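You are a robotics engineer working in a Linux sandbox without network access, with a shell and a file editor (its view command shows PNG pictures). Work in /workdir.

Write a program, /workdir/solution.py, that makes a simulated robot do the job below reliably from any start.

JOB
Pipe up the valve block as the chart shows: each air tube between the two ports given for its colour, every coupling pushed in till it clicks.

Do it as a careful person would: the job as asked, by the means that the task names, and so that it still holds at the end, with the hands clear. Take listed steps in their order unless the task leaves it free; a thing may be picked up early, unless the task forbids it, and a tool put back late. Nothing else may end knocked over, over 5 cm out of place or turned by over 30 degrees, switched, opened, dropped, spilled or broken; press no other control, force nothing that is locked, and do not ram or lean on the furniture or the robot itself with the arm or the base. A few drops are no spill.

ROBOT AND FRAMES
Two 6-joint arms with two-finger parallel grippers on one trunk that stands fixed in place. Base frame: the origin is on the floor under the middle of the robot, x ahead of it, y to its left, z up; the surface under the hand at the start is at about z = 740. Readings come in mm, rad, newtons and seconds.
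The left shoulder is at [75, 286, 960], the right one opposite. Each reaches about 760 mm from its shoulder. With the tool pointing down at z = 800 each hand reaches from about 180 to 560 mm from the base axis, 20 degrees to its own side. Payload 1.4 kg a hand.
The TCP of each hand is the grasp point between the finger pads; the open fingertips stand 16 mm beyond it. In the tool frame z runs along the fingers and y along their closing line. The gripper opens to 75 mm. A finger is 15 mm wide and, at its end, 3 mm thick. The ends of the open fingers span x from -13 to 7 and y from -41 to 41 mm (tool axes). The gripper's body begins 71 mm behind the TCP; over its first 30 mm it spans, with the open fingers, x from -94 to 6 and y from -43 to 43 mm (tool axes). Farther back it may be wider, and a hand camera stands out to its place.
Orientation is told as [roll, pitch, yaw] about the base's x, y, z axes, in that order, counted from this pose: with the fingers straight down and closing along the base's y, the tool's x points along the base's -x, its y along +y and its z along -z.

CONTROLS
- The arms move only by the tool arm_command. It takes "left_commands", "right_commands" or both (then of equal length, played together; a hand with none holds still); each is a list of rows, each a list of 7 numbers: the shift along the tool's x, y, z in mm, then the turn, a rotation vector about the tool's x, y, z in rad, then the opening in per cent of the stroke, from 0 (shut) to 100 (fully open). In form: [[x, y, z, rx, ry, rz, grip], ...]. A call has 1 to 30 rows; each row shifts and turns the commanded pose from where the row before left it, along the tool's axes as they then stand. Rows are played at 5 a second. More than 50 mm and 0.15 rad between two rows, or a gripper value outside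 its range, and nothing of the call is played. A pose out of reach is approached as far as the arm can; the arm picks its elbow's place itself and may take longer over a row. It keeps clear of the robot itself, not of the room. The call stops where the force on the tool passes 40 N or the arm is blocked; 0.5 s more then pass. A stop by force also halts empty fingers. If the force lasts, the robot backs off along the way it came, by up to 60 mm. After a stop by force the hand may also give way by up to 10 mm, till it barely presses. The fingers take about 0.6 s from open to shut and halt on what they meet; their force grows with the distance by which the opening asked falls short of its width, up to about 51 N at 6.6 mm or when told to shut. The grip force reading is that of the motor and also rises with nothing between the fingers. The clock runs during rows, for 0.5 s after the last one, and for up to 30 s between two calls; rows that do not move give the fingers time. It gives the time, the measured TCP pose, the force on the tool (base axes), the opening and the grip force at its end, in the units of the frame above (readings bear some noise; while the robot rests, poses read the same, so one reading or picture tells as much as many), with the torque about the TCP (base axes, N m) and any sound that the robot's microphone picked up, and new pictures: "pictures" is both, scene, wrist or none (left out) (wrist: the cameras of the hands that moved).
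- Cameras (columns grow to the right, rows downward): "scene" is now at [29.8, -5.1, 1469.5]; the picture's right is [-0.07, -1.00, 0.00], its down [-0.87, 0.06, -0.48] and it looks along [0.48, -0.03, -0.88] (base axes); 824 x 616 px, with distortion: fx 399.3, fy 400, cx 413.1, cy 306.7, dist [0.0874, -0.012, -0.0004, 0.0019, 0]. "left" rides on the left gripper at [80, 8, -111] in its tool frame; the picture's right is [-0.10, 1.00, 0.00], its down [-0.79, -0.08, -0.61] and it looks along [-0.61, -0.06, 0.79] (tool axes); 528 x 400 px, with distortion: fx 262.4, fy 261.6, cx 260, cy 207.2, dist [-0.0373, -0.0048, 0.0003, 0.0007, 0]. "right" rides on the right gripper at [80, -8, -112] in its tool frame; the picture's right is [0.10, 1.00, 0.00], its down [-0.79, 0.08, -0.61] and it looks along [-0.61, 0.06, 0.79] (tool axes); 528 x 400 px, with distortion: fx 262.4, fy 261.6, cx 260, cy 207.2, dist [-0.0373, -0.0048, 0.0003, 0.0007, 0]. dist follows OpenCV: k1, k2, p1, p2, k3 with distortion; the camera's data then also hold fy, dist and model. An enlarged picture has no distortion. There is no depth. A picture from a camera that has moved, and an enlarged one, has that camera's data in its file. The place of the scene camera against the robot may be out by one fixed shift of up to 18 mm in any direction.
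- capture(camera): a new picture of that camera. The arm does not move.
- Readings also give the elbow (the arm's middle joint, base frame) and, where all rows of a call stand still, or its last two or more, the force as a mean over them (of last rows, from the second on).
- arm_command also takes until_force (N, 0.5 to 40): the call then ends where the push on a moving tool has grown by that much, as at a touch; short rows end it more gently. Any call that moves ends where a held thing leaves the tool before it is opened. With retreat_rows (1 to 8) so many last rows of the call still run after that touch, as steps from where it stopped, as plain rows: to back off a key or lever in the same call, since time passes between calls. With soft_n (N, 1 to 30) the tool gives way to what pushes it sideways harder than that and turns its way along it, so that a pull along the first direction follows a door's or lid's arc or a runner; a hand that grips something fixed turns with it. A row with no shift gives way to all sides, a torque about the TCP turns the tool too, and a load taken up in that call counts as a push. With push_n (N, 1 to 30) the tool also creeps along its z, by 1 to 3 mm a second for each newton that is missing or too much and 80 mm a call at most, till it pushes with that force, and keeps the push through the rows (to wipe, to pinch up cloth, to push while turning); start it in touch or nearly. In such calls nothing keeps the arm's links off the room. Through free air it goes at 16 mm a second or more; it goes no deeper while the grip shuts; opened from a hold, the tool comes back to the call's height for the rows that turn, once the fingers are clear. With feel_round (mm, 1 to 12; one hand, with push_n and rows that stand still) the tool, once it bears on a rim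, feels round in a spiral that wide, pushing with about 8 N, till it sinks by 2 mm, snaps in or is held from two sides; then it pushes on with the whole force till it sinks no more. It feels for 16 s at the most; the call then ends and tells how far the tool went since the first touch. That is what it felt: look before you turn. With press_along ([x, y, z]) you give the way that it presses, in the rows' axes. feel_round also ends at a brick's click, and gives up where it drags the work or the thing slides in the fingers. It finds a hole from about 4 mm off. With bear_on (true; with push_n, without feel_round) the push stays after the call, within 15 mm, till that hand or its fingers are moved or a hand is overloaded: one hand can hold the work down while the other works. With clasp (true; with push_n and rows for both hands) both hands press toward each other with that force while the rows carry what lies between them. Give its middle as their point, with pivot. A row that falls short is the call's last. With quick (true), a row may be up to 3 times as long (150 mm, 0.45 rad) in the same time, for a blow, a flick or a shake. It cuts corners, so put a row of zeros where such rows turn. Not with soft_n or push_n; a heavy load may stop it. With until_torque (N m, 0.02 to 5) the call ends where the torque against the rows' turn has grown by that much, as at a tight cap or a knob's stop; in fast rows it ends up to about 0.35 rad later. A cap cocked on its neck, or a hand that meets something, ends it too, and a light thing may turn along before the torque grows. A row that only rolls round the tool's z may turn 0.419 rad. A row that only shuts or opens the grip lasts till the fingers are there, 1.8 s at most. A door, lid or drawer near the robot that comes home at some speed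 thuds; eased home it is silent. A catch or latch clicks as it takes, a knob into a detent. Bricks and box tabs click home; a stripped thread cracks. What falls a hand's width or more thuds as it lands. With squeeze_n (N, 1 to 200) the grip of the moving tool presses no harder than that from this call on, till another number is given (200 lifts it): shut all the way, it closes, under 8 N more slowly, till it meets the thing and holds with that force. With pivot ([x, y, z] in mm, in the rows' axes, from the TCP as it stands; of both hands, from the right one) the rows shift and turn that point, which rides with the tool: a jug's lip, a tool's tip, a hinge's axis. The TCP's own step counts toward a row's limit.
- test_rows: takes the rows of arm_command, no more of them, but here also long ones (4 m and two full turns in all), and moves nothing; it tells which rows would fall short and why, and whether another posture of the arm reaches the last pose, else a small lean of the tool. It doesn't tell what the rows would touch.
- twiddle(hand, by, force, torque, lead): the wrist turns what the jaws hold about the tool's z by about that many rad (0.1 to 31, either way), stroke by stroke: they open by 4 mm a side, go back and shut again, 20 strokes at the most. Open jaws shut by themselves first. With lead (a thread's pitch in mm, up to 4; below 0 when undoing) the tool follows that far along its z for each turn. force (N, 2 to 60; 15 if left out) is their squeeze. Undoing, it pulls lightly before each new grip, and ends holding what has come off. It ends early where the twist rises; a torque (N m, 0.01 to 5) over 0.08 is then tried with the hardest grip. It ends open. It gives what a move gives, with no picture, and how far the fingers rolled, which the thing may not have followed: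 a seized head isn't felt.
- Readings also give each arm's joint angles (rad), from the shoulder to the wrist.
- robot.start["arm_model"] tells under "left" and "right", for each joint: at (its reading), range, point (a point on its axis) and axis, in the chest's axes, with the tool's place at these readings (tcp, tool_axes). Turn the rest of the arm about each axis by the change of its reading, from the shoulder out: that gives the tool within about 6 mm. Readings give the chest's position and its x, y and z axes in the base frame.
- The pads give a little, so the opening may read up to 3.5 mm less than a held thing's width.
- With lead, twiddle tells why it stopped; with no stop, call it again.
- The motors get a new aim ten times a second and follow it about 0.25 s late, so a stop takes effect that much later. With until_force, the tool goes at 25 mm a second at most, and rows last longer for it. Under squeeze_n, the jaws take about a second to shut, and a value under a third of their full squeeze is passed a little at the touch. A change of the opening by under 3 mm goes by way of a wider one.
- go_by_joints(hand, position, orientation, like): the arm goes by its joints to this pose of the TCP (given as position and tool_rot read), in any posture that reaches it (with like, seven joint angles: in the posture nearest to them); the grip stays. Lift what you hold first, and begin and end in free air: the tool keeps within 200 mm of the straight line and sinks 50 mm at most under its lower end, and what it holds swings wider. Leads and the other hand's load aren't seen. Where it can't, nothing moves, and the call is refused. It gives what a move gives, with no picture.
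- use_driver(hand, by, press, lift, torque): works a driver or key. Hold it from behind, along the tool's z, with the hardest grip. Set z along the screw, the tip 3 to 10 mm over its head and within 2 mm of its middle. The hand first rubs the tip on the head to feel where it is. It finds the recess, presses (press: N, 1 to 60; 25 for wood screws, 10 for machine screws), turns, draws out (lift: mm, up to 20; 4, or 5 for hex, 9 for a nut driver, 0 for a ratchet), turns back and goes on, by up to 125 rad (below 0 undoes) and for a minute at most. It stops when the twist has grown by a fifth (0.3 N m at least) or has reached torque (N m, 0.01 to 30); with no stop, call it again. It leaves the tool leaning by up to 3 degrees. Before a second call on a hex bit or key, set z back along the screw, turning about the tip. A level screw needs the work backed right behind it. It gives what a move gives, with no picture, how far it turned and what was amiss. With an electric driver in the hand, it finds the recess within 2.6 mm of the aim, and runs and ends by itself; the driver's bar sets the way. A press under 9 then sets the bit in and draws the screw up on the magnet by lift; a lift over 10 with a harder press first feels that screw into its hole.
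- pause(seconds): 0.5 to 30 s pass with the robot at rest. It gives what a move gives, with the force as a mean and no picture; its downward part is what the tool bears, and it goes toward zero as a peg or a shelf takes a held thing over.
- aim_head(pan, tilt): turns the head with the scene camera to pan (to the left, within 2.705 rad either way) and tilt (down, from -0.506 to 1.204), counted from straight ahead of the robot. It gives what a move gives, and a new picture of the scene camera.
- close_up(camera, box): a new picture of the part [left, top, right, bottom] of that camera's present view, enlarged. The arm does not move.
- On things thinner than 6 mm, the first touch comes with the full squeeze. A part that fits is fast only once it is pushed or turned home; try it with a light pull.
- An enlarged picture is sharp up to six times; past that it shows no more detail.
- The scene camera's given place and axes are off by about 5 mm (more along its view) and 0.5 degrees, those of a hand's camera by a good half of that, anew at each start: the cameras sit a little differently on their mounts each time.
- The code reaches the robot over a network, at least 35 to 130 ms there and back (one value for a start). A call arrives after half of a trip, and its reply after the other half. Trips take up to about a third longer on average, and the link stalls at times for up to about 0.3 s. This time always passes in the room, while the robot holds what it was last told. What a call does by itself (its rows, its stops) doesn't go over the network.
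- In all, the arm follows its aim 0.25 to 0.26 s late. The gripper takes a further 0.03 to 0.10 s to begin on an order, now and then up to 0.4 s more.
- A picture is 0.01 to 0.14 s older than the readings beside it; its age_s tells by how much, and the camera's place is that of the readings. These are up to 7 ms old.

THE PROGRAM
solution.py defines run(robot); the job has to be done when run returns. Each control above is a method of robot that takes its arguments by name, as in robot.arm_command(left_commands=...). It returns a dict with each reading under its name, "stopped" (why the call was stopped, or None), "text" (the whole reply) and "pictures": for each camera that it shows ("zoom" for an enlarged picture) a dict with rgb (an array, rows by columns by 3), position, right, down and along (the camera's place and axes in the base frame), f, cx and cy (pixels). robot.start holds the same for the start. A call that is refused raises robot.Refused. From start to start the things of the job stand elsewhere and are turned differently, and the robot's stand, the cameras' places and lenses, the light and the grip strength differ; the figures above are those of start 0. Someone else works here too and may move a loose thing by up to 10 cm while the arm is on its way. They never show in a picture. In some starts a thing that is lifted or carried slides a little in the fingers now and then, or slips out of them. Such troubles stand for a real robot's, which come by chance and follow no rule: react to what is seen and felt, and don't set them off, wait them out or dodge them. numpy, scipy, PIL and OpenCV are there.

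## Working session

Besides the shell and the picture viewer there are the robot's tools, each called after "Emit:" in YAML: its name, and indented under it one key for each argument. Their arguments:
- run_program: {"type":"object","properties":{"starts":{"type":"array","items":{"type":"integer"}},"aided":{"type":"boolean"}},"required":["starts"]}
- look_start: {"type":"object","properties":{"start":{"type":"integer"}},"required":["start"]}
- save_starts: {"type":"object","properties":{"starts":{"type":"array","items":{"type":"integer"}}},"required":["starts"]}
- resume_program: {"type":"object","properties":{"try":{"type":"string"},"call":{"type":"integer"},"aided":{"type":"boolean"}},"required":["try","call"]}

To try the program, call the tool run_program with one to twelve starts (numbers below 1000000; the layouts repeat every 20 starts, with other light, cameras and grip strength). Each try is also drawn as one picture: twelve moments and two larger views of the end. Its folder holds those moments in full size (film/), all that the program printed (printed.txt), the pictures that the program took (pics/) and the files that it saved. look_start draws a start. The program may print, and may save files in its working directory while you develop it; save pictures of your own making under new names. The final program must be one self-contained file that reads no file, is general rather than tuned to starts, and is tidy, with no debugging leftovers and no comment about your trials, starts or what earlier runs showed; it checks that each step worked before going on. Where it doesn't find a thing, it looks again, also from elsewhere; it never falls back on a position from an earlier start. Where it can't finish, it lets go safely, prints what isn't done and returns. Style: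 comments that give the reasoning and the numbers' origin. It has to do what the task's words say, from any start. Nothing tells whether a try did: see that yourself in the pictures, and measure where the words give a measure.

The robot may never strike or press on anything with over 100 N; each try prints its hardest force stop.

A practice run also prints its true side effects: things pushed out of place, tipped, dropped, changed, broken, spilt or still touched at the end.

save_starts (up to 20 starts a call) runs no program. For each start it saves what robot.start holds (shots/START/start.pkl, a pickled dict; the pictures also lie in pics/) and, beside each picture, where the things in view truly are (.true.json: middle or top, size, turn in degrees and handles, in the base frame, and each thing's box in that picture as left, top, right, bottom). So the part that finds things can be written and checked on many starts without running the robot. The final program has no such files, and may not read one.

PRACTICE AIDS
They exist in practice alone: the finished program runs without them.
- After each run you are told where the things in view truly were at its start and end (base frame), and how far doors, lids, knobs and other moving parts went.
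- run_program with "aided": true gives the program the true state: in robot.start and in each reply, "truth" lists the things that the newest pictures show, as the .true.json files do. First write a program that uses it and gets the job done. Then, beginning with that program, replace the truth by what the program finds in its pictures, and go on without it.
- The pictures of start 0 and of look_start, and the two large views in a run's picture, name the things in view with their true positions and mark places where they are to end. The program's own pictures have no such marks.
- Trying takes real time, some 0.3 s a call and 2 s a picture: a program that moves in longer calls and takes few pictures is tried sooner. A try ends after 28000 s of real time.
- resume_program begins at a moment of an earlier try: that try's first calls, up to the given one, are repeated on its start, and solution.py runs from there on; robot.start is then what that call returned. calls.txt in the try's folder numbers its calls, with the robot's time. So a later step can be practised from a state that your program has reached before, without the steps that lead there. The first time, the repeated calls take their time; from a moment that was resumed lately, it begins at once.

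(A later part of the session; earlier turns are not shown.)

```bash
cd /workdir; sed -n 1,345p src/4_job.py
```

```text
# ---------------------------------------------------------------- the bench

# What a look tells of one tube: its loose couplings, its points on the table, and a search
# tree of the other tubes' points.
Tube = namedtuple("Tube", "colour couplings points clutter")


class Bench:
    """What the head camera has found out, and which ports are plugged."""

    def __init__(self, robot):
        self.robot, self.camera = robot, Camera(robot, "scene")
        self.eye, self.eye_error = None, np.zeros(3)
        self.block = self.chart = None
        self.wanted = {}  # colour: its two ports
        self.plugged = set()

    def aim_head(self, pan, tilt):
        self.robot.aim_head(pan=pan, tilt=tilt)
        self.eye = camera_pose(self.robot.capture(camera="scene")["pictures"]["scene"])

    def look(self, points, margin):
        eye = Pose(self.eye.position + self.eye_error, self.eye.axes)
        return self.camera.look(eye, np.array(points, float), margin)

    def find_fixtures(self):
        """Find the block and read the chart, with the head turned elsewhere if need be."""
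        across = np.array([0, 320.0, 0])
        for pan, tilt, x in ((0, 1.0, 510), (0.15, 0.95, 430), (-0.15, 0.9, 600), (0, 0.85, 510)):
            self.aim_head(pan, tilt)
            near = np.array([x, 0, PORT_Z])
            view = self.look([near - across, near + across], 0)
            row = find_port_row(view, near, unit(across), 10)
            if not row:
                continue
            middle, heading = place_row(view, row, near, 1)
            # The camera's place is least sure along its view; the row's height settles that.
            lift = (PORT_Z - middle[2]) * UP
            self.eye_error += lift
            self.block = Fixture(middle + lift, heading, BLOCK_BOXES)
            near = self.block.world((260, 0, 140))  # the chart stands behind the block
            view = self.look([near - across, near + across], 70)
            row = find_chart_row(view, near)
            self.wanted = read_chart(view, row) if row else {}
            if self.wanted:
                self.chart = Fixture(*place_row(view, row, near, CHART_SCALE), CHART_BOXES)
                return
        raise Setback("the block or its chart was not found")

    def free_ports(self, colour):
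        return [port for port in self.wanted[colour] if port not in self.plugged]

    def tether(self, colour):
        """Where a tube leaves its plugged coupling; None while both ends are loose."""
        for port in self.plugged.intersection(self.wanted[colour]):
            return self.block.port(port) - PLUG_LENGTH * self.block.inward
        return None

    def beside_block(self, *boxes):
        return Fixture(self.block.middle, heading_of(self.block.inward), boxes)

    def obstacles(self):
        plugs = self.beside_block(*(((-PLUG_LENGTH, left - 8, -8), (0, left + 8, 8))
                                    for left in PORT_LEFT[list(self.plugged)]))
        return [self.block, self.chart, plugs]

    def clearance(self, points):
        room = [self.beside_block(WALL_BOX), Fixture(np.zeros(3), 0, [ROBOT_BOX])]
        return min(fixture.clearance(points) for fixture in self.obstacles() + room)

    def halves(self):
        """The bench's two halves as (low corner, high corner), and some air in front of them."""
        middle = self.block.middle[1]
        return [((BENCH_X[0] - 20, y), (BENCH_X[1], y + BENCH_HALF_WIDTH - 10))
                for y in (middle - BENCH_HALF_WIDTH + 10, middle)]

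    def head_views(self):
        return [(self.look([(x, y, TABLE_Z) for x, y in product(*zip(low, high))], 0), 0, low, high)
                for low, high in self.halves()]

    def survey(self, colour, views):
        """Find a tube in views, each as (view, what the fingers hide, low corner, high corner)."""
        found, own, clutter = [], [], [np.zeros((1, 3))]
        for view, fingers, low, high in views:
            hidden = np.maximum(fingers, view.cover(
                corners for fixture in self.obstacles() for corners in fixture.corners()))
            for other in HUES:
                points = tube_points(view, other, low, high, hidden)
                (own if other == colour else clutter).append(points)
            headings = np.arange(0, 360, 10) * DEG
            for score, spot in spot_couplings(view, colour, low, high, headings, hidden, 3):
                coupling, share = fit_coupling(view, colour, spot, UP, (3, 3, 0.3, 0.02, 0.2))
                if score > 0.42:
                    found.append((score + share, coupling))
        # Dark things round the bench can pass for a black coupling, but not near its other end.
        couplings = [coupling for _, coupling in best_apart(found)
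                     if coupling.point[0] > BENCH_X[0] and abs(self.block.local(coupling.point)[1]) < 540]
        ends = [self.tether(colour), *(coupling.point for coupling in couplings)]
        end = next((end for end in ends if end is not None), None)
        couplings = [each for each in couplings if np.linalg.norm(each.point - end) < TUBE_LENGTH + 40]
        return Tube(colour, couplings[:len(self.free_ports(colour))], np.vstack(own),
                    cKDTree(np.vstack(clutter)))

    def check_plugs(self):
        """Strike off the plugged ports in front of which their tube's colour is not seen."""
        view = self.look(self.block.port([0, 11]), 50)
        patch = np.mgrid[-28:-12, -4:5, 0:1].reshape(3, 1, -1).T
        for colour, ports in self.wanted.items():
            for port in ports:
                pixels = view.project(self.block.port(port) + patch @ self.block.frame.T)
                if sample(view.likeness(colour), pixels).mean() < 0.15:
                    self.plugged.discard(port)


# ---------------------------------------------------------------- planning

TRAVEL_Z = TABLE_Z + 160  # the fingertips pass over the block's knobs
HOVER = 60.0  # twice what the arm's height can be misread by
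# 6 mm to spare on either side of a coupling, and still clear of one in the next port.
APPROACH_GAP = 26.0
ROLLS = np.array([0, 7, -7, 14, -14, 21, -21, 28, -28]) * DEG
HANGING_COUPLING = 35.0  # its 44 mm, less what the tube's bend takes up
UNFIT = 1000.0  # the cost from which a way is taken only for want of another

Plugging = namedtuple("Plugging", "arm grip held port")
Turning = namedtuple("Turning", "arm grip held rest")
Carrying = namedtuple("Carrying", "arm grip held rising laying")


def cheapest(options):
    return min(options, key=lambda option: option[0])[1] if options else None


class Planner:
    """Chooses a tube's next step.  Costs are in mm of leeway given up."""

    def __init__(self, bench, arms):
        self.bench, self.block, self.arms = bench, bench.block, arms
        self.misses = []  # places where a hand has come up empty

    def misses_at(self, points):
        return sum(np.linalg.norm(points - miss, axis=-1) < 14 for miss in self.misses)

    def can_take(self, arm, goal):
        goals = goal, shifted(goal, up=HOVER)
        return arm.reaches(*goals) and all(
            self.bench.clearance(to_world(arm.pose_for(each), hand_points(APPROACH_GAP))) > 6
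            for each in goals)

    def grip(self, arm, coupling):
        """The least rolled goal at which an arm can take a coupling, or None."""
        arm.held = GRIP
        grips = (coupling._replace(roll=roll) for roll in ROLLS)
        return next((grip for grip in grips if self.can_take(arm, grip)), None)

    def pinch(self, arm, axis):
        """The most upright goal at which an arm can take a tube, or None."""
        arm.held = PINCH
        heading = heading_of(axis.ahead)
        # Tilted sideways, the upper fingertip would pass over the tube.  It is better to
        # stand askew to the tube, which the closing fingers then turn their way.
        to_radial = angle_between(axis.ahead, axis.point - arm.shoulder)
        for tilt in np.arange(0, 43, 7) * DEG:  # any more brings the camera to the table
            for skew in np.arange(0, 41, 10) * DEG:
                ahead = level(heading + np.clip(to_radial, -skew, skew))
                pinch = arm.tilted(Axis(axis.point, ahead), tilt)
                if abs(pinch.roll) < 7 * DEG:
                    break
            pinch = pinch._replace(roll=0.0)
            if self.can_take(arm, pinch):
                # The hand keeps its tilt, so that the tube's two ends hang down equally far.
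                arm.held = Axis(PINCH.point, level(heading_of(pinch.ahead)) @ arm.pose_for(pinch).axes)
                return Axis(pinch.point, level(heading_of(pinch.ahead)))
        return None

    def mouth(self, arm, port):
        """The goal with the pin's tip at a port's mouth, or None if it is out of reach."""
        for roll in ROLLS[:5]:
            mouth = shifted(Axis(self.block.port(port), self.block.inward, roll), -PIN_TIP)
            if arm.reaches(shifted(mouth, 15), shifted(mouth, -45, 55)):
                return mouth
        return None

    def bed(self, tube):
        """A free place in front of a tube's ports for its loose ends, or the middle between them."""
        lefts = PORT_LEFT[self.bench.free_ports(tube.colour)]
        # Slanting inward, the tube's bend comes to lie away from the tubes already plugged.
        ahead = turn(-np.sign(PORT_LEFT[self.bench.wanted[tube.colour]].mean()) * 25 * DEG * UP)
        frame = ahead @ self.block.frame
        depth, aside = np.mgrid[75:126:10, -150:151:10].reshape(2, -1)
        beds = self.block.world(np.column_stack([-depth, lefts.mean() + aside,
                                                 np.full(len(depth), LYING_Z - PORT_Z)]))
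        # A tube's two ends hang 54 mm apart.
        ends = product((-15, 15), (-27, 27) if len(lefts) == 2 else (0,), (0,))
        room = np.min([tube.clutter.query(beds + frame @ end)[0] for end in ends], axis=0)
        cost = np.maximum(40 - room, 0) ** 2 / 10 + 0.1 * np.abs(aside) + 0.3 * (depth - 75)
        tether = self.bench.tether(tube.colour)
        if tether is not None:
            cost += np.maximum(np.abs(np.abs((beds - tether) @ self.block.left) - 110) - 60, 0)
        return Axis(beds[cost.argmin()], frame[:, 0])

    def other_end_cost(self, tube, coupling, port):
        """How badly the tube's other end will lie once this one is in a port."""
        others = [other for other in tube.couplings if other is not coupling]
        if not others:
            return UNFIT
        depth, left, _ = self.block.local(others[0].point)
        aside = left - PORT_LEFT[port]
        # That end swings round to point away from the port, and a hand still has to take it
        # from behind.
        cost = UNFIT * (others[0].ahead @ self.block.inward < 0.6 or not -135 < depth < -35
                        or abs(aside) > 270)
        # It should lie toward its own port, and the tube should not be drawn across it.
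        cost += 200 * (aside * (PORT_LEFT[self.bench.wanted[tube.colour]] - PORT_LEFT[port]).sum() < 0)
        cost += 100 * (aside * (left - self.block.local(coupling.point)[1]) < 0)
        return cost + 2 * max(70 - abs(aside), 0) + 0.1 * abs(PORT_LEFT[port])

    def plugging(self, tube, choosy):
        """The best way to plug one of a tube's ends as it lies, or None."""
        ports = self.bench.free_ports(tube.colour)
        options = []
        for port, coupling, arm in product(ports, tube.couplings, self.arms):
            grip = self.grip(arm, coupling)
            mouth = grip and self.mouth(arm, port)
            if not mouth:
                continue
            room = tube.clutter.query(coupling.point)[0]
            cost = (3 * max(25 - room, 0) + 0.05 * np.linalg.norm(coupling.point - arm.shoulder)
                    + 2 * (abs(grip.roll) + abs(mouth.roll)) / DEG
                    + UNFIT / 2 * self.misses_at(coupling.point))
            if len(ports) == 2:
                cost += self.other_end_cost(tube, coupling, port)
            if cost < UNFIT or (not choosy and self.misses_at(coupling.point) < 3):
                options.append((cost, Plugging(arm, grip, GRIP, port)))
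        return cheapest(options)

    def turning(self, tube):
        """The best way to set an end down where a hand can take it from behind, or None."""
        bed, options = self.bed(tube), []
        for coupling, arm, held in product(tube.couplings, self.arms, UPRIGHT_GRIPS):
            arm.held = held
            if self.misses_at(coupling.point) > 2 or not self.can_take(arm, coupling):
                continue
            for angle in np.arange(-60, 61, 15) * DEG:
                rest = shifted(Axis(bed.point, turn(angle * UP) @ self.block.inward), -15)
                if self.can_take(arm, rest):
                    # Turned the long way round, the tube would get a curl.
                    twist = abs(arm.posture(rest)[5] - arm.posture(coupling)[5])
                    options.append((2 * abs(angle) + twist, Turning(arm, coupling, held, rest)))
        return cheapest(options)

    def carrying(self, tube, choosy):
        """The best way to take a tube by the hose and bring its ends to their bed, or None."""
        tether = self.bench.tether(tube.colour)
        if not len(tube.points) or (tether is None and not tube.couplings):
            return None
        if tube.couplings:
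            lengths = np.min([lengths_along(tube.points, shifted(coupling, BODY[-1][0]).point)
                              for coupling in tube.couplings], axis=0)
        else:
            root = tube.points[np.linalg.norm(tube.points - tether, axis=1).argmin()]
            lengths = TUBE_LENGTH - lengths_along(tube.points, root)
        # A tethered tube is taken near its loose end.  A loose one is taken by its middle, or
        # else its longer end would land first and fold back.
        best, leeway = (60, 130) if tether is not None else (TUBE_LENGTH / 2, 45 if choosy else 130)
        costs = (np.abs(lengths - best) + 3 * np.maximum(16 - tube.clutter.query(tube.points)[0], 0)
                 + 20 * (self.misses_at(tube.points) // 2)
                 + UNFIT * (tube.points[:, 0] < BENCH_X[0] + 18))
        while costs.min() < leeway:
            index = costs.argmin()
            costs[np.linalg.norm(tube.points - tube.points[index], axis=1) < 7] = np.inf
            axis = tube_axis(tube.points, lengths, index)
            for arm, way in product(sorted(self.arms, key=lambda arm: -arm.outward * axis.point[1]),
                                    (1, -1) if axis.ahead[0] > 0 else (-1, 1)):
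                pinch = self.pinch(arm, Axis(axis.point, way * axis.ahead))
                path = pinch and self.path(arm, tube, pinch, way, lengths[index])
                if path:
                    return Carrying(arm, pinch, arm.held, *path)
        return None

    def hanging(self, tube, pinch, way, length, bed):
        """How far the pins will hang under the fingers, and the ways of laying them down.

        Each way is the side (1: left) to which the hand heads, and the heading from the
        fingers to the pins.  way: 1 if the hand heads along the tube toward its loose end.
        """
        tether, heading = self.bench.tether(tube.colour), heading_of(bed.ahead)
        if tether is not None:  # turned the other way, the tube would get a curl
            side = way * np.copysign(1, (bed.point - tether) @ self.block.left)
            return max(length, 20) + HANGING_COUPLING, [(side, heading)]
        ahead = sum(coupling.ahead for coupling in tube.couplings)
        if np.linalg.norm(ahead) < 2 * np.cos(15 * DEG):
            longer = max(length, TUBE_LENGTH - length)
            return longer + HANGING_COUPLING, [(1, heading), (-1, heading)]
        # With its ends side by side the tube lies in its own shape, to which it will spring
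        # back.  Some are bent, so that the couplings point aside; turned over, to the other.
        chord = np.mean([shifted(end, PIN_TIP).point for end in tube.couplings], axis=0) - pinch.point
        side, bend = np.sign(angle_between(chord, pinch.ahead)), angle_between(chord, ahead)
        return np.linalg.norm(chord) + 12, [(side, heading - bend), (-side, heading + bend)]

    def path(self, arm, tube, pinch, way, length):
        """Goals that lift a pinched tube, and goals that lay it down; None if out of reach.

        The hand draws back as it comes down, so that the couplings trail and point ahead.
        """
        tether, bed = self.bench.tether(tube.colour), self.bed(tube)
        hang, ways = self.hanging(tube, pinch, way, length, bed)

        def aloft(point, height, ahead):
            point = np.append(point[:2], TABLE_Z + height)
            if tether is not None:
                slack = 0.85 * (TUBE_LENGTH - length)
                point = tether + (point - tether) * min(slack / np.linalg.norm(point - tether), 1)
            return Axis(point, ahead)

        height = hang + 80  # the pins pass over the plugged tubes
        rising = [aloft(pinch.point, height, pinch.ahead)] if tether is None else []
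        depth, left, _ = self.block.local(pinch.point)
        if depth > -70 and abs(left) > PORT_LEFT[0]:  # the ends have to go round the block's corner
            corner = self.block.world((-70, np.sign(left) * np.clip(abs(left), 300, 400), 0))
            rising.append(aloft(corner, height, pinch.ahead))
        tips = shifted(bed, PIN_TIP).point
        # The tube has to lie aslant enough for its bend to stay 30 mm from the bench's edge.
        least = np.arccos(min((tips[0] - BENCH_X[0] - 30) / hang, 1))
        for (side, heading), dip in product(ways, (0, 0.2, 0.4)):  # a dip rights a tilted hand
            chord = level(heading if abs(heading) > least else np.copysign(least, bed.ahead[1]))
            across = unit(side * np.cross(UP, chord) - dip * UP)
            laying = [aloft(tips - hang * np.cos(angle) * chord, hang * np.sin(angle), across)
                      for angle in (75 * DEG, 55 * DEG, 35 * DEG, np.arcsin(28 / hang))]
            if arm.reaches(*laying[1:]):
                return ([*rising, aloft(tips + 10 * chord, height, across)],
                        [aloft(tips, hang + 15, across), *laying])
        return None


# ---------------------------------------------------------------- the job

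HELD_GAP = (10.0, 15.5)  # a body of 14 mm, less what the pads give


class Job:
    def __init__(self, robot):
        self.arms = [Arm(robot, "left"), Arm(robot, "right")]
```

```bash
cd /workdir; sed -n 345,700p src/4_job.py; cat dev/debug.py
```

```text
        self.arms = [Arm(robot, "left"), Arm(robot, "right")]
        self.bench = Bench(robot)
        self.block = self.planner = None
        self.moves = Counter()  # how often each tube has been moved since it was last plugged

    # ------------------------------------------------------------ getting ready

    @staticmethod
    def parking(arm):
        """High over the bench's front corner: out of the head camera's way, and off the wall."""
        return Axis(np.array([290.0, 410 * arm.outward, 1010]), turn([0, LEAN / 2, 0])[:, 0])

    @staticmethod
    def overhead(arm, goal):
        return arm.within_reach(shifted(goal, up=max(TRAVEL_Z - goal.point[2], 0)))

    def calibrate(self, arm):
        """Find the camera's place on the hand, then the hand's errors by the row of ports."""
        parking, views = self.parking(arm), []
        for step in range(7):
            arm.move(parking._replace(point=parking.point + step * np.array([10, -45 * arm.outward, 0])))
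            views.append(arm.look(to_world(arm.pose, arm.fingertips()), 14)[0])
            if len(views) >= 3 and arm.locate_camera(views):
                break
        else:
            raise Setback(f"the {arm.side} camera does not see its fingers")
        learnt = 0
        for left, heading in ((10, 0), (170, -25), (40, 20), (-20, 0), (110, 0), (30, 0), (120, -15)):
            left, heading = left * arm.outward, heading * arm.outward * DEG
            arm.move(Axis(self.block.world((-105, left, 125)), turn(heading * UP) @ self.block.inward))
            near = self.block.world((0, left + 235 * np.tan(heading), 0))
            half = (190 if learnt else 270) * self.block.left
            view, _ = arm.look([near - half, near + half], 0)
            # At first the error may pass the ports' spacing, so nearly all have to be seen.
            row = find_port_row(view, near, self.block.left, 7 if learnt else 10)
            if not row:
                continue
            ports = self.block.port(list(row))
            distances = np.linalg.norm(ports - view.origin, axis=1, keepdims=True)
            seen = view.origin + view.rays(np.array(list(row.values()))) * distances
            if not learnt or np.abs((seen - ports) @ self.block.left).max() < 25:
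                arm.learn(view, zip(seen, ports), along=50.0, across=0.8)
                learnt += 1
            if learnt == 3:
                return
        if not learnt:
            raise Setback(f"the {arm.side} camera does not find the ports")

    def hand_views(self):
        """Views of the bench from the hands, for what the head cannot make out."""
        views = []
        for arm in self.arms:
            arm.held = PINCH
            for y in self.block.middle[1] + arm.outward * np.array([390, 130]):
                low, high = (BENCH_X[0] - 20, y - 130), (BENCH_X[1] - 100, y + 130)
                arm.move(arm.within_reach(Axis(np.array([360, y, 990]), level(0))))
                views.append((*arm.look([(*low, TABLE_Z), (*high, TABLE_Z)], 60), low, high))
            self.withdraw(arm)
        return views

    # ------------------------------------------------------------ moving a tube

    def sight_tube(self, arm, tube, point, shift, window):
        """Refine, within a window, how far a tube lies from where the head saw it."""
        view, fingers = arm.look(point + shift, window + 45)
        view.origin = view.origin - shift
        half = window + 35
        seen = tube_points(view, tube.colour, point[:2] - half, point[:2] + half, fingers)
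        more, share = tube_shift(seen, tube.points, window) if len(seen) > 15 else (0, 0)
        if share < 0.4:
            raise Setback("the tube is not where it was seen")
        return shift + more

    def pinch_tube(self, tube, plan):
        arm, pinch = plan.arm, plan.grip
        arm.held, arm.opening = plan.held, APPROACH_GAP
        # From back along the fingers the camera has the spot in view however they are tilted.
        fingers = arm.pose_for(pinch).axes[:, 2]
        arm.move(arm.within_reach(shifted(pinch, by=fingers * (TRAVEL_Z - TABLE_Z) / fingers[2])),
                 speed=200)
        shift = np.zeros(3)
        for window in (36, 18):
            shift = self.sight_tube(arm, tube, pinch.point, shift, window)
            sight = pinch.point + shift - to_world(arm.pose, arm.mount.position)
            arm.settle(shifted(pinch, up=35, by=shift), 2.0, speed=100)
            # What the height was misjudged by has misplaced the tube along the line of sight.
            misjudged = arm.touch_down(shifted(pinch, by=shift)) - TABLE_Z - shift[2]
            shift += misjudged * sight / sight[2]
            if window == 36:
                arm.move(shifted(arm.place, up=20), shifted(pinch, up=55, by=shift), speed=100)
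        arm.set_opening(8.0, rows=1)
        arm.bear_down(6)  # if the hand is a little rolled, only one of the open tips was down
        # Shutting at speed would drive the thin fingertips into the tube, which then clings
        # to them.  Under 8 N they shut slowly.
        arm.set_opening(0.0, squeeze=7, rows=7)
        arm.set_opening(0.0, squeeze=12)

    def carry(self, tube, plan):
        """Lift a tube by the hose and lay it in front of its ports."""
        arm = plan.arm
        self.pinch_tube(tube, plan)
        for goals in ([shifted(arm.place, up=35)], plan.rising, plan.laying):
            if not arm.holding:
                raise Setback("the tube is not in the fingers")
            arm.move(*map(arm.within_reach, goals), speed=90)
        arm.set_opening(APPROACH_GAP)

    # ------------------------------------------------------------ taking a coupling

    def sight_coupling(self, arm, colour, guess, window):
        """Find a lying coupling with the hand's camera, within a window (mm) of a guess."""
        view, fingers = arm.look(guess.point, window + 16)
        headings = heading_of(guess.ahead) + np.arange(-24, 25, 6) * DEG
        spots = spot_couplings(view, colour, guess.point[:2] - window, guess.point[:2] + window,
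                               headings, fingers, 2)
        fits = [fit_coupling(view, colour, start, UP, (8, 3, 5, 6 * DEG, 10 * DEG), fingers)
                for start in (guess, *(spot._replace(roll=guess.roll) for _, spot in spots))]
        coupling, share = max(
            fits, key=lambda fit: fit[1] - np.linalg.norm(fit[0].point - guess.point) / 200)
        if share < 0.5:
            raise Setback("the coupling is not where it was seen")
        return coupling

    def pick(self, arm, colour, grip, held):
        arm.held, arm.opening = held, APPROACH_GAP
        arm.move(self.overhead(arm, grip), shifted(grip, up=HOVER), speed=200)
        grip = self.sight_coupling(arm, colour, grip, 28)
        arm.settle(shifted(grip, up=20), 2.0)
        grip = self.sight_coupling(arm, colour, grip, 8)
        # Rolled, the lower of the open fingers would meet the table first.
        short = max((APPROACH_GAP / 2 + 2) * abs(np.sin(grip.roll)) - 1.5, 0)
        arm.settle(shifted(grip, up=short + 3), 1.0)
        arm.move(shifted(grip, up=short))
        arm.set_opening(0.0)
        self.check_hold(arm)
        arm.move(shifted(grip, up=25), shifted(grip, up=HOVER), speed=80)
        self.check_hold(arm)
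        depth = self.block.local(grip.point)[0]
        if depth > -45:  # from beside the block, come round its corner
            arm.move(arm.within_reach(shifted(grip, up=90, by=-(depth + 75) * self.block.inward)),
                     speed=90)

    @staticmethod
    def lower(arm, rest):
        """Bring what the hand holds down to a place on the table."""
        heights = max(arm.place.point[2] - rest.point[2], HOVER), 35, 3
        arm.move(*(arm.within_reach(shifted(rest, up=up)) for up in heights), speed=80)

    @staticmethod
    def check_hold(arm):
        if not HELD_GAP[0] < arm.gap < HELD_GAP[1]:
            raise Setback("the coupling is not in the fingers")

    def measure_hold(self, arm, colour):
        """See how the coupling sits.  The pads keep it centred, but it may slide between them."""
        self.check_hold(arm)
        view, fingers = arm.look(arm.place.point, 18)
        pose = arm.pose
        starts = [(0, 0, up, pitch * DEG, 0)
                  for up, pitch in ((0, 0), (-2, 0), (2, 0), (4, 0), (0, 5), (0, -5), (0, 11))]
        usual = Axis(to_world(pose, GRIP.point), pose.axes @ GRIP.ahead)
        seen, share = fit_coupling(view, colour, usual, pose.axes @ HAND_UP,
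                                   (2.5, 0.3, 2.5, 6 * DEG, 0.7 * DEG), fingers, starts)
        if share < 0.35:
            raise Setback("the coupling sits badly in the fingers")
        arm.held = Axis(to_local(pose, seen.point), seen.ahead @ pose.axes)

    # ------------------------------------------------------------ plugging

    def sight_ports(self, arm, port, reach):
        """Correct the hand's pose by the free ports within reach (mm) of one, if any is seen."""
        ports = self.block.port([other for other in range(12) if other not in self.bench.plugged
                                 and abs(PORT_LEFT[other] - PORT_LEFT[port]) <= reach])
        held = arm.place
        view, fingers = arm.look([held.point, *ports], 18)
        shell = held.point + 1.05 * rings(SLEEVE + BODY) @ frame_along(held.ahead).T
        fits = fit_ports(view, ports, self.block.frame, np.maximum(fingers, view.cover([shell])))
        pairs = [(seen, known) for known, (seen, share) in zip(ports, fits) if share > 0.25]
        if pairs:
            arm.learn(view, pairs)
        return bool(pairs)

    def line_up(self, arm, colour, port, mouth):
        """Bring the pin to a port's mouth; tells whether the port was seen on the way."""
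        # From above the row shows under the fingers; from in front the port between them.
        arm.move(shifted(mouth, -45, 55), speed=90)
        self.check_hold(arm)
        self.sight_ports(arm, port, 90)
        arm.move(shifted(mouth, -45, 10), speed=90)
        seen = False
        for ahead, up in ((-32, -1), (-21, -4)):
            arm.settle(shifted(mouth, ahead, up), 2.0, PIN_TIP)
            self.measure_hold(arm, colour)
            seen |= self.sight_ports(arm, port, 50)
        if seen:
            arm.creep([shifted(mouth, -15, -2), *(shifted(mouth, ahead) for ahead in (-10, -6, -3, 0, 3))])
        return seen

    def push_home(self, arm, mouth, force):
        """Push the coupling in and pull on it; tells whether it is latched."""
        home, clicks = shifted(mouth, PIN_TIP - SLEEVE[0][0]), arm.clicks
        try:
            arm.press(shifted(mouth, 4), (1, 2, 4, 6))
            # The latch takes about 20 N.  A push that lingers there counts as a blocked arm.
            arm.press(home, [*np.arange(force, 7, -4)[::-1], *np.arange(force, 0, -5), 0])
            seated = arm.place.point
            if arm.clicks > clicks:
                arm.press(home, (-2, -4, -6, -6))
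            else:  # the seal alone would stand so light a pull
                arm.move(shifted(mouth._replace(point=seated), -20), speed=25)
            # Held fast, the hand gives 3 to 6 mm; free, it comes back by 15 or more.
            if (seated - arm.place.point) @ mouth.ahead > 9:
                return False
            arm.press(home, (-3, 0))
            return True
        except Setback:
            return arm.clicks > clicks  # a stop must not make the hand tear it out again

    def plug(self, arm, colour, port):
        self.measure_hold(arm, colour)
        mouth = self.planner.mouth(arm, port)
        if not mouth:
            raise Setback(f"port {PORT_NAMES[port]} is out of reach")
        for force in (22, 25):
            if not self.line_up(arm, colour, port, mouth):
                continue
            if self.push_home(arm, mouth, force):
                self.bench.plugged.add(port)
                print(f"{colour}: clicked into port {PORT_NAMES[port]}")
                arm.set_opening(APPROACH_GAP)
                return
            arm.move(shifted(mouth, -25), speed=40)
        raise Setback(f"the coupling did not click into port {PORT_NAMES[port]}")

    # ------------------------------------------------------------ letting go

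    def put_down(self, tube, plan):
        """Lay what the fingers still hold on the tube's bed."""
        arm = plan.arm
        arm.held = plan.held
        point = shifted(self.planner.bed(tube), -90 if isinstance(plan, Carrying) else -10).point
        try:
            if arm.place.point[2] > LYING_Z + 15:
                self.lower(arm, Axis(point, level(heading_of(arm.place.ahead))))
        except Setback as setback:
            print(f"putting down: {setback}")

    def withdraw(self, arm):
        """Let go, rise clear and park."""
        for attempt in range(4):
            try:
                if arm.opening < APPROACH_GAP:
                    arm.set_opening(APPROACH_GAP)
                if attempt >= 2:  # the shoulder alone lifts the hand out of any posture
                    arm.sweep([arm.joints - [0, 0.2, 0, 0, 0, 0]], 60)
                elif arm.place.point[2] < TRAVEL_Z:
                    arm.move(shifted(arm.place, -5, 30), speed=60)
                arm.held = GRIP
                clear = [] if attempt >= 2 else [self.overhead(arm, shifted(arm.place, -10))]
                arm.move(*clear, self.parking(arm), speed=220 / (1 + attempt))
                return
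            except Setback as setback:
                print(f"withdrawing: {setback}")

    # ------------------------------------------------------------ the whole

    def choose(self, tube):
        """The next step for a tube, or None.  The surest kinds of step come first."""
        planner, moves = self.planner, self.moves[tube.colour]
        if self.bench.tether(tube.colour) is None:
            plan = planner.plugging(tube, True) or (moves < 4 and planner.carrying(tube, True))
        else:  # where turning has not helped, hanging free lets the end untwist
            plan = (planner.plugging(tube, True) or (moves % 2 == 0 and planner.turning(tube))
                    or planner.carrying(tube, True))
        return (plan or planner.plugging(tube, False) or planner.turning(tube)
                or planner.carrying(tube, False))

    def advance(self, colour):
        """Look at a tube and do the next thing that it needs."""
        tube = self.bench.survey(colour, self.bench.head_views())
        plan = self.choose(tube)
        if not plan:
            tube = self.bench.survey(colour, self.hand_views())
            plan = self.choose(tube)
        if not plan:
            raise Setback("no loose end is seen that a hand can take")
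        self.moves[colour] += 1
        try:
            if isinstance(plan, Plugging):
                self.pick(plan.arm, colour, plan.grip, plan.held)
                self.plug(plan.arm, colour, plan.port)
                self.moves[colour] = 0
            elif isinstance(plan, Turning):
                self.pick(plan.arm, colour, plan.grip, plan.held)
                self.lower(plan.arm, plan.rest)
            else:
                self.carry(tube, plan)
        except Setback as setback:
            print(f"{colour}: {setback}")
            self.planner.misses.append(plan.grip.point)
            if plan.arm.holding:
                self.put_down(tube, plan)
        self.withdraw(plan.arm)

    def work(self):
        for arm in self.arms:
            self.withdraw(arm)
        self.bench.find_fixtures()
        self.block, self.planner = self.bench.block, Planner(self.bench, self.arms)
        for arm in self.arms:
            self.calibrate(arm)
            self.withdraw(arm)
        wanted = self.bench.wanted
        # From the middle outward, so that there is always free table on a tube's outer side.
        order = sorted(wanted, key=lambda colour: np.abs(PORT_LEFT[wanted[colour]]).max())
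        for _ in range(2):
            for colour in order:
                try:
                    for _ in range(6):
                        if self.bench.free_ports(colour):
                            self.advance(colour)
                except Setback as setback:
                    print(f"{colour}: {setback}")
            self.bench.check_plugs()
            if len(self.bench.plugged) == 12:
                return


def run(robot):
    job = Job(robot)
    try:
        job.work()
    except Setback as setback:
        print(f"Not done: {setback}.")
    for colour in job.bench.wanted:
        for port in job.bench.free_ports(colour):
            print(f"Not done: the {colour} tube is not in port {PORT_NAMES[port]}.")

# ======================= DEV ONLY
import pickle as _pk, time as _t, traceback as _tb
np.set_printoptions(precision=1,suppress=True,linewidth=200)
_D={'n':0,'call':0,'clock':0,'log':open('log.txt','w'),'rec':[]}
def _log(*a): print(f"[{_D['call']} {_D['clock']:.0f}s]",*a,file=_D['log'],flush=True)
_print=print
def print(*a,**k):
    if 'file' not in k: _log('##',*a)
    if 'file' in k or 'clicked into' not in str(a[0]): _print(*a,**k)
    if 'file' not in k and 'clicked into' not in str(a[0]) and 'Not done' not in a[0]:
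        _D['n']+=1
        if _D['n']>=9: raise _Abort
class _Abort(Exception): pass
def _ax(a): return f"{a.point} h{heading_of(a.ahead)/DEG:.1f} p{np.arcsin(a.ahead[2])/DEG:.1f} r{a.roll/DEG:.0f}"
class _R:
    def __init__(s,r): s._r=r;s.start=r.start;s.Refused=r.Refused
    def __getattr__(s,n):
        f=getattr(s._r,n)
        def g(**k):
            r=f(**k);_D['call']+=1;_D['clock']=r.get('clock') or _D['clock'];_D['last']=r
            if r.get('heard') or r.get('stopped'): _log('HEARD',r.get('heard'),'STOP',r.get('stopped'))
            return r
        return g
def _wrap(o,name,after=None,before=None):
    f=o[name] if isinstance(o,dict) else getattr(o,name)
    def g(*a,**k):
        b=before(*a,**k) if before else None
        r=f(*a,**k)
        if after: after(r,b,*a,**k)
        return r
    if isinstance(o,dict): o[name]=g
    else: setattr(o,name,g)
def _vinit(r,b,v,picture,origin,axes):
    v.n=_D['call'];v.im=None
    _pk.dump(dict(jpg=cv2.imencode('.png',picture['rgb'])[1],f=picture['f'],cx=picture['cx'],cy=picture['cy'],origin=origin,axes=axes),open(f'v{v.n:04d}.pkl','wb')) if False else None
    _D['rec'].append(('view',v.n,origin,axes,picture['f'],picture['cx'],picture['cy'],np.array(picture['position']),cv2.imencode('.jpg',picture['rgb'],[1,96,cv2.IMWRITE_JPEG_SAMPLING_FACTOR,cv2.IMWRITE_JPEG_SAMPLING_FACTOR_444])[1]))
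_wrap(View,'__init__',_vinit)
def _fc(r,b,view,colour,guess,up,sigma,hidden=None,starts=None):
    _D['rec'].append(('coupling',view.n,colour,tuple(guess),up,tuple(r[0]),r[1]))
_wrap(globals(),'fit_coupling',_fc)
def _fp(r,b,view,guesses,frame,hidden):
    _log('  ports',[f"{(s-g)@frame}{q:.2f}" for (s,q),g in zip(r,guesses)])
    _D['rec'].append(('ports',view.n,guesses,frame,r))
_wrap(globals(),'fit_ports',_fp)
_wrap(Arm,'look',lambda r,b,a,*k:_D['rec'].append(('hand',r[0].n,a.side,tuple(a.pose),a.gap)))
def _learn(r,b,a,*k,**kw):
    s,R=a.pose.position-a.read.position,a.pose.axes@a.read.axes.T
    _log('  learn',a.side,'moved',a.pose.position-b.position,rotvec(a.pose.axes@b.axes.T)/DEG,'err',s,rotvec(R)/DEG)
_wrap(Arm,'learn',_learn,lambda a,*k,**kw:a.pose)
_wrap(Misreading,'learn',lambda r,b,m,j,si:_D['rec'].append(('learn',_D['call'],id(m),j,None,None,si)))
_wrap(Arm,'locate_camera',lambda r,b,a,v:_log('mount',a.side,r,a.mount.position-b),lambda a,v:a.mount.position)
_wrap(Arm,'settle',lambda r,b,a,g,t,ahead=0,**k:_log('  settle',_D['call']-b,(shifted(a.place,ahead).point-shifted(g,ahead).point)@frame_along(g.ahead),'lag',(a.lag*1e3).round().astype(int)),lambda *a,**k:_D['call'])
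_wrap(Arm,'press',lambda r,b,a,g,f:_log('  press',max(f,key=abs),'tip',_D['job'].block.local(shifted(a.place,PIN_TIP).point)-_D['job'].block.local(g.point)*[0,1,1],_ax(a.place).split(']')[1],'F',_D['last'][a.side+'_ft_force'],a.gap))
_wrap(Arm,'set_opening',lambda r,b,a,o,**k:_log('  opening',o,a.gap,_D['last'][a.side+'_gripper_force'],_ax(a.place)))
_wrap(Bench,'find_fixtures',lambda r,b,j:(_D.update(job=j),_log('block',j.block.middle,round(heading_of(j.block.inward)/DEG,1),j.eye_error,'chart',j.chart.middle,round(heading_of(j.chart.inward)/DEG))))
def _sv(r,b,j,c,views):
    _log('survey',c,[_ax(a)+f' L{j.block.local(a.point)[:2]}' for a in r.couplings],len(r.points))
    _D['rec'].append(('survey',_D['call'],c,set(j.plugged),[tuple(a) for a in r.couplings],r.points,r.clutter.data))
_wrap(Bench,'survey',_sv)
_wrap(Bench,'check_plugs',lambda r,b,j:_log('check_plugs lost',b-j.plugged),lambda j:set(j.plugged))
def _ch(r,b,j,t):
    _log('plan',r and (type(r).__name__,r[0].side,_ax(r[1])+f' t{np.arcsin(r.held.ahead[2])/DEG:.0f}',PORT_NAMES[r.port] if isinstance(r,Plugging) else _ax(r.rest) if isinstance(r,Turning) else f'tips L{j.block.local(r.laying[0].point)} {_ax(r.laying[-1])}'),f'{_t.process_time()-b:.1f}s')
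    if r: _D['rec']+=[('marks',_D['call']-k,r[1].point[None]) for k in (0,1)]
_wrap(Job,'choose',_ch,lambda *a:_t.process_time())
def _share(): return [x for x in _D['rec'] if x[0]=='coupling' and x[1]==_D['call']]
_wrap(Job,'sight_coupling',lambda r,b,j,a,c,g,w:_log('  sight',_ax(r),'d',(r.point-g.point)@frame_along(g.ahead),[round(float(x[-1]),2) for x in _share()]))
def _mh(r,b,j,a,*k):
    F=frame_along(HAND_AHEAD,HAND_UP);d=a.held.ahead@F
    _log('  held',(a.held.point-GRIP.point)@F,'yaw,pitch',d[1:]/DEG,'tip',(shifted(a.held,30).point-shifted(GRIP,30).point)@F,[round(float(x[-1]),2) for x in _share()],a.gap)
_wrap(Job,'measure_hold',_mh)
_wrap(globals(),'tube_shift',lambda r,b,s,k,w:(_log('  tube shift',r[0],round(r[1],2),len(s)),_D['rec'].append(('marks',_D['call'],(k+r[0])[::5]))))
_wrap(Arm,'touch_down',lambda r,b,a,g:_log('  touch',round(r-TABLE_Z,1),(a.place.point-g.point)@frame_along(level(heading_of(g.ahead))),_D['call']-b),lambda *a:_D['call'])
_wrap(Job,'put_down',lambda r,b,j,t,p:_log('  put down',p.arm.gap,_ax(p.arm.place)))
def _pl(a,ps):
    b=_D['call']
    try: _play(a,ps)
    finally: _D['rec'].append(('play',_D['call'],a.side,np.array(ps[-1]),a.joints,a.lag,_D['last'].get(a.side+'_ft_force'),a.gap,tuple(a.place)))
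_play=Arm.play;Arm.play=_pl
def _js(r,b,j,*k): _D['J']=j
_wrap(Job,'__init__',_js)
_run=run
def run(robot):
    try: _run(_R(robot))
    except _Abort: pass
    except Exception: _log(_tb.format_exc());raise
    finally:
        if 'job' in _D: _D['rec'].append(('bench',-1,[(f.middle,heading_of(f.inward)) for f in (_D['job'].block,_D['job'].chart)],_D['job'].wanted,[(a.misreading.state,tuple(a.mount)) for a in _D['J'].arms]))
        _pk.dump(_D['rec'],open('rec.pkl','wb'))
        _print('plugged',len(_D['job'].plugged) if 'job' in _D else None,'cpu',round(_t.process_time()))
```

Emit:
run_program:
  starts: [3,0,5,2,7,9]

```text
start 3: the program ran to its end; ended at 879 s after 771 calls; force stops 0; side effects: none; picture: runs/031_start3/film.png
truly, at the start (base frame, mm): blue air tube middle [402.0, 244.0, 743.0]; blue coupling middle [328.0, 186.0, 747.0], turned 143.0 degrees; blue coupling middle [368.0, 156.0, 747.0], turned 143.0 degrees; black air tube middle [569.0, 298.0, 743.0]; black coupling middle [518.0, 219.0, 747.0], turned 163.0 degrees; black coupling middle [566.0, 204.0, 747.0], turned 163.0 degrees; yellow air tube middle [404.0, -338.0, 743.0]; yellow coupling middle [375.0, -247.0, 747.0], turned -32.0 degrees; yellow coupling middle [418.0, -273.0, 747.0], turned -32.0 degrees; green air tube middle [370.0, 339.0, 743.0]; green coupling middle [295.0, 283.0, 747.0], turned 142.0 degrees; green coupling middle [335.0, 253.0, 747.0], turned 142.0 degrees; red air tube middle [379.0, -463.0, 743.0]; red coupling middle [345.0, -375.0, 747.0], turned 6.0 degrees; red coupling middle [394.0, -370.0, 747.0], turned 7.0 degrees; orange air tube middle [653.0, -343.0, 743.0]
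truly, at the end (base frame, mm): blue air tube middle [385.0, 92.0, 768.0]; blue coupling middle [473.0, 49.0, 782.0], turned -90.0 degrees; blue coupling middle [473.0, 136.0, 782.0], turned -90.0 degrees; black air tube middle [393.0, 91.0, 767.0]; black coupling middle [473.0, 11.0, 782.0], turned -90.0 degrees; black coupling middle [473.0, 174.0, 782.0], turned -90.0 degrees; yellow air tube middle [395.0, -119.0, 767.0]; yellow coupling middle [472.0, -27.0, 781.0], turned -90.0 degrees; yellow coupling middle [472.0, -182.0, 781.0], turned -91.0 degrees; green air tube middle [392.0, 11.0, 766.0]; green coupling middle [473.0, -65.0, 782.0], turned -91.0 degrees; green coupling middle [473.0, 90.0, 782.0], turned -90.0 degrees; red air tube middle [393.0, -184.0, 766.0]; red coupling middle [473.0, -103.0, 782.0], turned -90.0 degrees; red coupling middle [473.0, -266.0, 782.0], turned -90.0 degrees; orange air tube middle [385.0, -184.0, 766.0]
orange: the tube is not in the fingers
orange: the coupling did not click into port 6
plugged 12 cpu 50

start 0: the program ran to its end; ended at 728 s after 641 calls; force stops 0; side effects: none; picture: runs/031_start0/film.png
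truly, at the start (base frame, mm): blue air tube middle [371.0, 210.0, 743.0]; blue coupling middle [306.0, 143.0, 747.0], turned 151.0 degrees; blue coupling middle [349.0, 118.0, 747.0], turned 151.0 degrees; black air tube middle [530.0, 374.0, 743.0]; black coupling middle [533.0, 280.0, 747.0], turned -162.0 degrees; black coupling middle [581.0, 296.0, 747.0], turned -162.0 degrees; yellow air tube middle [396.0, -322.0, 743.0]; yellow coupling middle [350.0, -237.0, 747.0], turned 3.0 degrees; yellow coupling middle [400.0, -234.0, 747.0], turned 3.0 degrees; green air tube middle [303.0, 332.0, 743.0]; green coupling middle [295.0, 238.0, 747.0], turned -169.0 degrees; green coupling middle [344.0, 247.0, 747.0], turned -169.0 degrees; red air tube middle [298.0, -394.0, 743.0]; red coupling middle [317.0, -302.0, 747.0], turned -27.0 degrees; red coupling middle [362.0, -324.0, 747.0], turned -27.0 degrees; orange air tube middle [453.0, -406.0, 743.0]
truly, at the end (base frame, mm): blue air tube middle [384.0, 93.0, 769.0]; blue coupling middle [473.0, 49.0, 782.0], turned -90.0 degrees; blue coupling middle [473.0, 136.0, 782.0], turned -91.0 degrees; black air tube middle [393.0, 91.0, 768.0]; black coupling middle [473.0, 11.0, 782.0], turned -90.0 degrees; black coupling middle [473.0, 174.0, 782.0], turned -90.0 degrees; yellow air tube middle [393.0, -110.0, 765.0]; yellow coupling middle [473.0, -27.0, 782.0], turned -90.0 degrees; yellow coupling middle [472.0, -182.0, 781.0], turned -89.0 degrees; green air tube middle [392.0, 8.0, 767.0]; green coupling middle [473.0, -65.0, 782.0], turned -91.0 degrees; green coupling middle [473.0, 90.0, 782.0], turned -90.0 degrees; red air tube middle [393.0, -184.0, 765.0]; red coupling middle [473.0, -103.0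, 782.0], turned -90.0 degrees; red coupling middle [473.0, -266.0, 782.0], turned -90.0 degrees; orange air tube middle [385.0, -184.0, 765.0]
plugged 12 cpu 46

start 5: the program ran to its end; ended at 760 s after 661 calls; force stops 0; side effects: none; picture: runs/031_start5/film.png
truly, at the start (base frame, mm): blue air tube middle [338.0, 271.0, 745.0]; blue coupling middle [329.0, 175.0, 747.0], turned -172.0 degrees; blue coupling middle [367.0, 187.0, 747.0], turned -175.0 degrees; black air tube middle [583.0, 365.0, 743.0]; black coupling middle [590.0, 271.0, 747.0], turned -160.0 degrees; black coupling middle [637.0, 288.0, 747.0], turned -160.0 degrees; yellow air tube middle [391.0, -306.0, 747.0]; yellow coupling middle [380.0, -212.0, 747.0], turned -9.0 degrees; yellow coupling middle [430.0, -220.0, 747.0], turned -9.0 degrees; green air tube middle [395.0, 282.0, 747.0]; green coupling middle [419.0, 196.0, 747.0], turned -147.0 degrees; green coupling middle [465.0, 215.0, 747.0], turned -148.0 degrees; red air tube middle [333.0, -434.0, 743.0]; red coupling middle [327.0, -340.0, 747.0], turned -11.0 degrees; red coupling middle [377.0, -350.0, 747.0], turned -11.0 degrees; orange air tube middle [490.0, -449.0, 743.0]
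truly, at the end (base frame, mm): blue air tube middle [383.0, 94.0, 765.0]; blue coupling middle [468.0, 49.0, 780.0], turned -91.0 degrees; blue coupling middle [473.0, 136.0, 782.0], turned -90.0 degrees; black air tube middle [393.0, 91.0, 767.0]; black coupling middle [473.0, 11.0, 782.0], turned -90.0 degrees; black coupling middle [472.0, 174.0, 783.0], turned -89.0 degrees; yellow air tube middle [390.0, -104.0, 767.0]; yellow coupling middle [472.0, -27.0, 781.0], turned -90.0 degrees; yellow coupling middle [473.0, -182.0, 782.0], turned -90.0 degrees; green air tube middle [392.0, 11.0, 763.0]; green coupling middle [473.0, -65.0, 782.0], turned -90.0 degrees; green coupling middle [473.0, 90.0, 781.0], turned -90.0 degrees; red air tube middle [392.0, -184.0, 767.0]; red coupling middle [473.0, -103.0, 782.0], turned -89.0 degrees; red coupling middle [473.0, -266.0, 782.0], turned -90.0 degrees; orange air tube middle [384.0, -185.0, 767.0]
black: the left arm stopped: stopped in row 7 (left hand): the held thing left the tool; the commanded pose is now the measured one
plugged 12 cpu 49

start 2: the program ran to its end; ended at 851 s after 714 calls; force stops 0; side effects: none; picture: runs/031_start2/film.png
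truly, at the start (base frame, mm): blue air tube middle [510.0, 413.0, 743.0]; blue coupling middle [490.0, 321.0, 747.0], turned -177.0 degrees; blue coupling middle [540.0, 323.0, 747.0], turned -177.0 degrees; black air tube middle [682.0, 340.0, 743.0]; yellow air tube middle [518.0, -313.0, 743.0]; yellow coupling middle [467.0, -233.0, 747.0], turned 17.0 degrees; yellow coupling middle [515.0, -219.0, 747.0], turned 17.0 degrees; green air tube middle [447.0, 311.0, 743.0]; green coupling middle [404.0, 227.0, 747.0], turned 168.0 degrees; green coupling middle [453.0, 217.0, 747.0], turned 168.0 degrees; red air tube middle [364.0, -332.0, 743.0]; red coupling middle [345.0, -241.0, 747.0], turned -3.0 degrees; red coupling middle [395.0, -243.0, 747.0], turned -3.0 degrees; orange air tube middle [600.0, -405.0, 743.0]; orange coupling middle [576.0, -313.0, 747.0], turned -1.0 degrees; orange coupling middle [626.0, -314.0, 747.0], turned -1.0 degrees
truly, at the end (base frame, mm): blue air tube middle [434.0, 140.0, 770.0]; blue coupling middle [523.0, 99.0, 782.0], turned -90.0 degrees; blue coupling middle [523.0, 186.0, 782.0], turned -90.0 degrees; black air tube middle [443.0, 137.0, 787.0]; black coupling middle [523.0, 224.0, 783.0], turned 89.0 degrees; black coupling middle [523.0, 61.0, 782.0], turned 90.0 degrees; yellow air tube middle [441.0, -57.0, 768.0]; yellow coupling middle [523.0, 23.0, 782.0], turned -90.0 degrees; yellow coupling middle [522.0, -132.0, 781.0], turned -90.0 degrees; green air tube middle [442.0, 63.0, 766.0]; green coupling middle [522.0, -15.0, 781.0], turned -90.0 degrees; green coupling middle [523.0, 140.0, 782.0], turned -90.0 degrees; red air tube middle [442.0, -135.0, 767.0]; red coupling middle [523.0, -53.0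, 782.0], turned -90.0 degrees; red coupling middle [523.0, -216.0, 782.0], turned -89.0 degrees; orange air tube middle [435.0, -135.0, 762.0]
black: out of the left arm's reach
black: out of the left arm's reach
plugged 12 cpu 65

start 7: the program ran to its end; ended at 739 s after 653 calls; force stops 0; side effects: none; picture: runs/031_start7/film.png
truly, at the start (base frame, mm): blue air tube middle [415.0, 210.0, 743.0]; blue coupling middle [363.0, 131.0, 747.0], turned 162.0 degrees; blue coupling middle [411.0, 116.0, 747.0], turned 162.0 degrees; black air tube middle [578.0, 315.0, 743.0]; black coupling middle [586.0, 222.0, 747.0], turned -159.0 degrees; black coupling middle [632.0, 239.0, 747.0], turned -159.0 degrees; yellow air tube middle [319.0, -352.0, 743.0]; yellow coupling middle [336.0, -259.0, 747.0], turned -26.0 degrees; yellow coupling middle [381.0, -280.0, 747.0], turned -26.0 degrees; green air tube middle [429.0, 298.0, 745.0]; green coupling middle [467.0, 212.0, 747.0], turned -141.0 degrees; green coupling middle [505.0, 244.0, 747.0], turned -141.0 degrees; red air tube middle [425.0, -456.0, 743.0]; red coupling middle [411.0, -363.0, 747.0], turned -6.0 degrees; red coupling middle [460.0, -368.0, 747.0], turned -6.0 degrees; orange air tube middle [529.0, -468.0, 743.0]
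truly, at the end (base frame, mm): blue air tube middle [385.0, 92.0, 767.0]; blue coupling middle [473.0, 49.0, 782.0], turned -90.0 degrees; blue coupling middle [473.0, 136.0, 782.0], turned -90.0 degrees; black air tube middle [393.0, 92.0, 767.0]; black coupling middle [473.0, 11.0, 782.0], turned -91.0 degrees; black coupling middle [473.0, 174.0, 782.0], turned -90.0 degrees; yellow air tube middle [391.0, -103.0, 766.0]; yellow coupling middle [473.0, -27.0, 782.0], turned -90.0 degrees; yellow coupling middle [472.0, -182.0, 781.0], turned -90.0 degrees; green air tube middle [393.0, 12.0, 771.0]; green coupling middle [473.0, -65.0, 782.0], turned -91.0 degrees; green coupling middle [473.0, 90.0, 782.0], turned -90.0 degrees; red air tube middle [393.0, -184.0, 765.0]; red coupling middle [473.0, -103.0, 782.0], turned -90.0 degrees; red coupling middle [472.0, -266.0, 781.0], turned -89.0 degrees; orange air tube middle [385.0, -184.0, 765.0]
plugged 12 cpu 41

start 9: the program ran to its end; ended at 768 s after 645 calls; force stops 0; side effects: none; picture: runs/031_start9/film.png
truly, at the start (base frame, mm): blue air tube middle [289.0, 333.0, 743.0]; blue coupling middle [315.0, 243.0, 747.0], turned -149.0 degrees; blue coupling middle [358.0, 269.0, 747.0], turned -149.0 degrees; black air tube middle [678.0, 392.0, 743.0]; black coupling middle [646.0, 303.0, 747.0], turned 176.0 degrees; black coupling middle [696.0, 300.0, 747.0], turned 176.0 degrees; yellow air tube middle [398.0, -307.0, 743.0]; yellow coupling middle [432.0, -219.0, 747.0], turned -37.0 degrees; yellow coupling middle [472.0, -249.0, 747.0], turned -37.0 degrees; green air tube middle [348.0, 454.0, 743.0]; green coupling middle [348.0, 360.0, 747.0], turned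 -164.0 degrees; green coupling middle [396.0, 374.0, 747.0], turned -164.0 degrees; red air tube middle [326.0, -210.0, 743.0]; red coupling middle [283.0, -127.0, 747.0], turned 13.0 degrees; red coupling middle [331.0, -116.0, 747.0], turned 13.0 degrees; orange air tube middle [570.0, -334.0, 743.0]
truly, at the end (base frame, mm): blue air tube middle [385.0, 192.0, 767.0]; blue coupling middle [473.0, 149.0, 782.0], turned -90.0 degrees; blue coupling middle [473.0, 236.0, 782.0], turned -90.0 degrees; black air tube middle [393.0, 192.0, 767.0]; black coupling middle [473.0, 111.0, 782.0], turned -91.0 degrees; black coupling middle [473.0, 274.0, 782.0], turned -90.0 degrees; yellow air tube middle [391.0, -2.0, 769.0]; yellow coupling middle [473.0, 73.0, 782.0], turned -90.0 degrees; yellow coupling middle [473.0, -82.0, 781.0], turned -90.0 degrees; green air tube middle [392.0, 112.0, 764.0]; green coupling middle [473.0, 35.0, 782.0], turned -91.0 degrees; green coupling middle [473.0, 190.0, 782.0], turned -90.0 degrees; red air tube middle [392.0, -84.0, 766.0]; red coupling middle [473.0, -3.0, 782.0], turned -90.0 degrees; red coupling middle [472.0, -166.0, 781.0], turned -89.0 degrees; orange air tube middle [384.0, -84.0, 767.0]
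plugged 12 cpu 46
```

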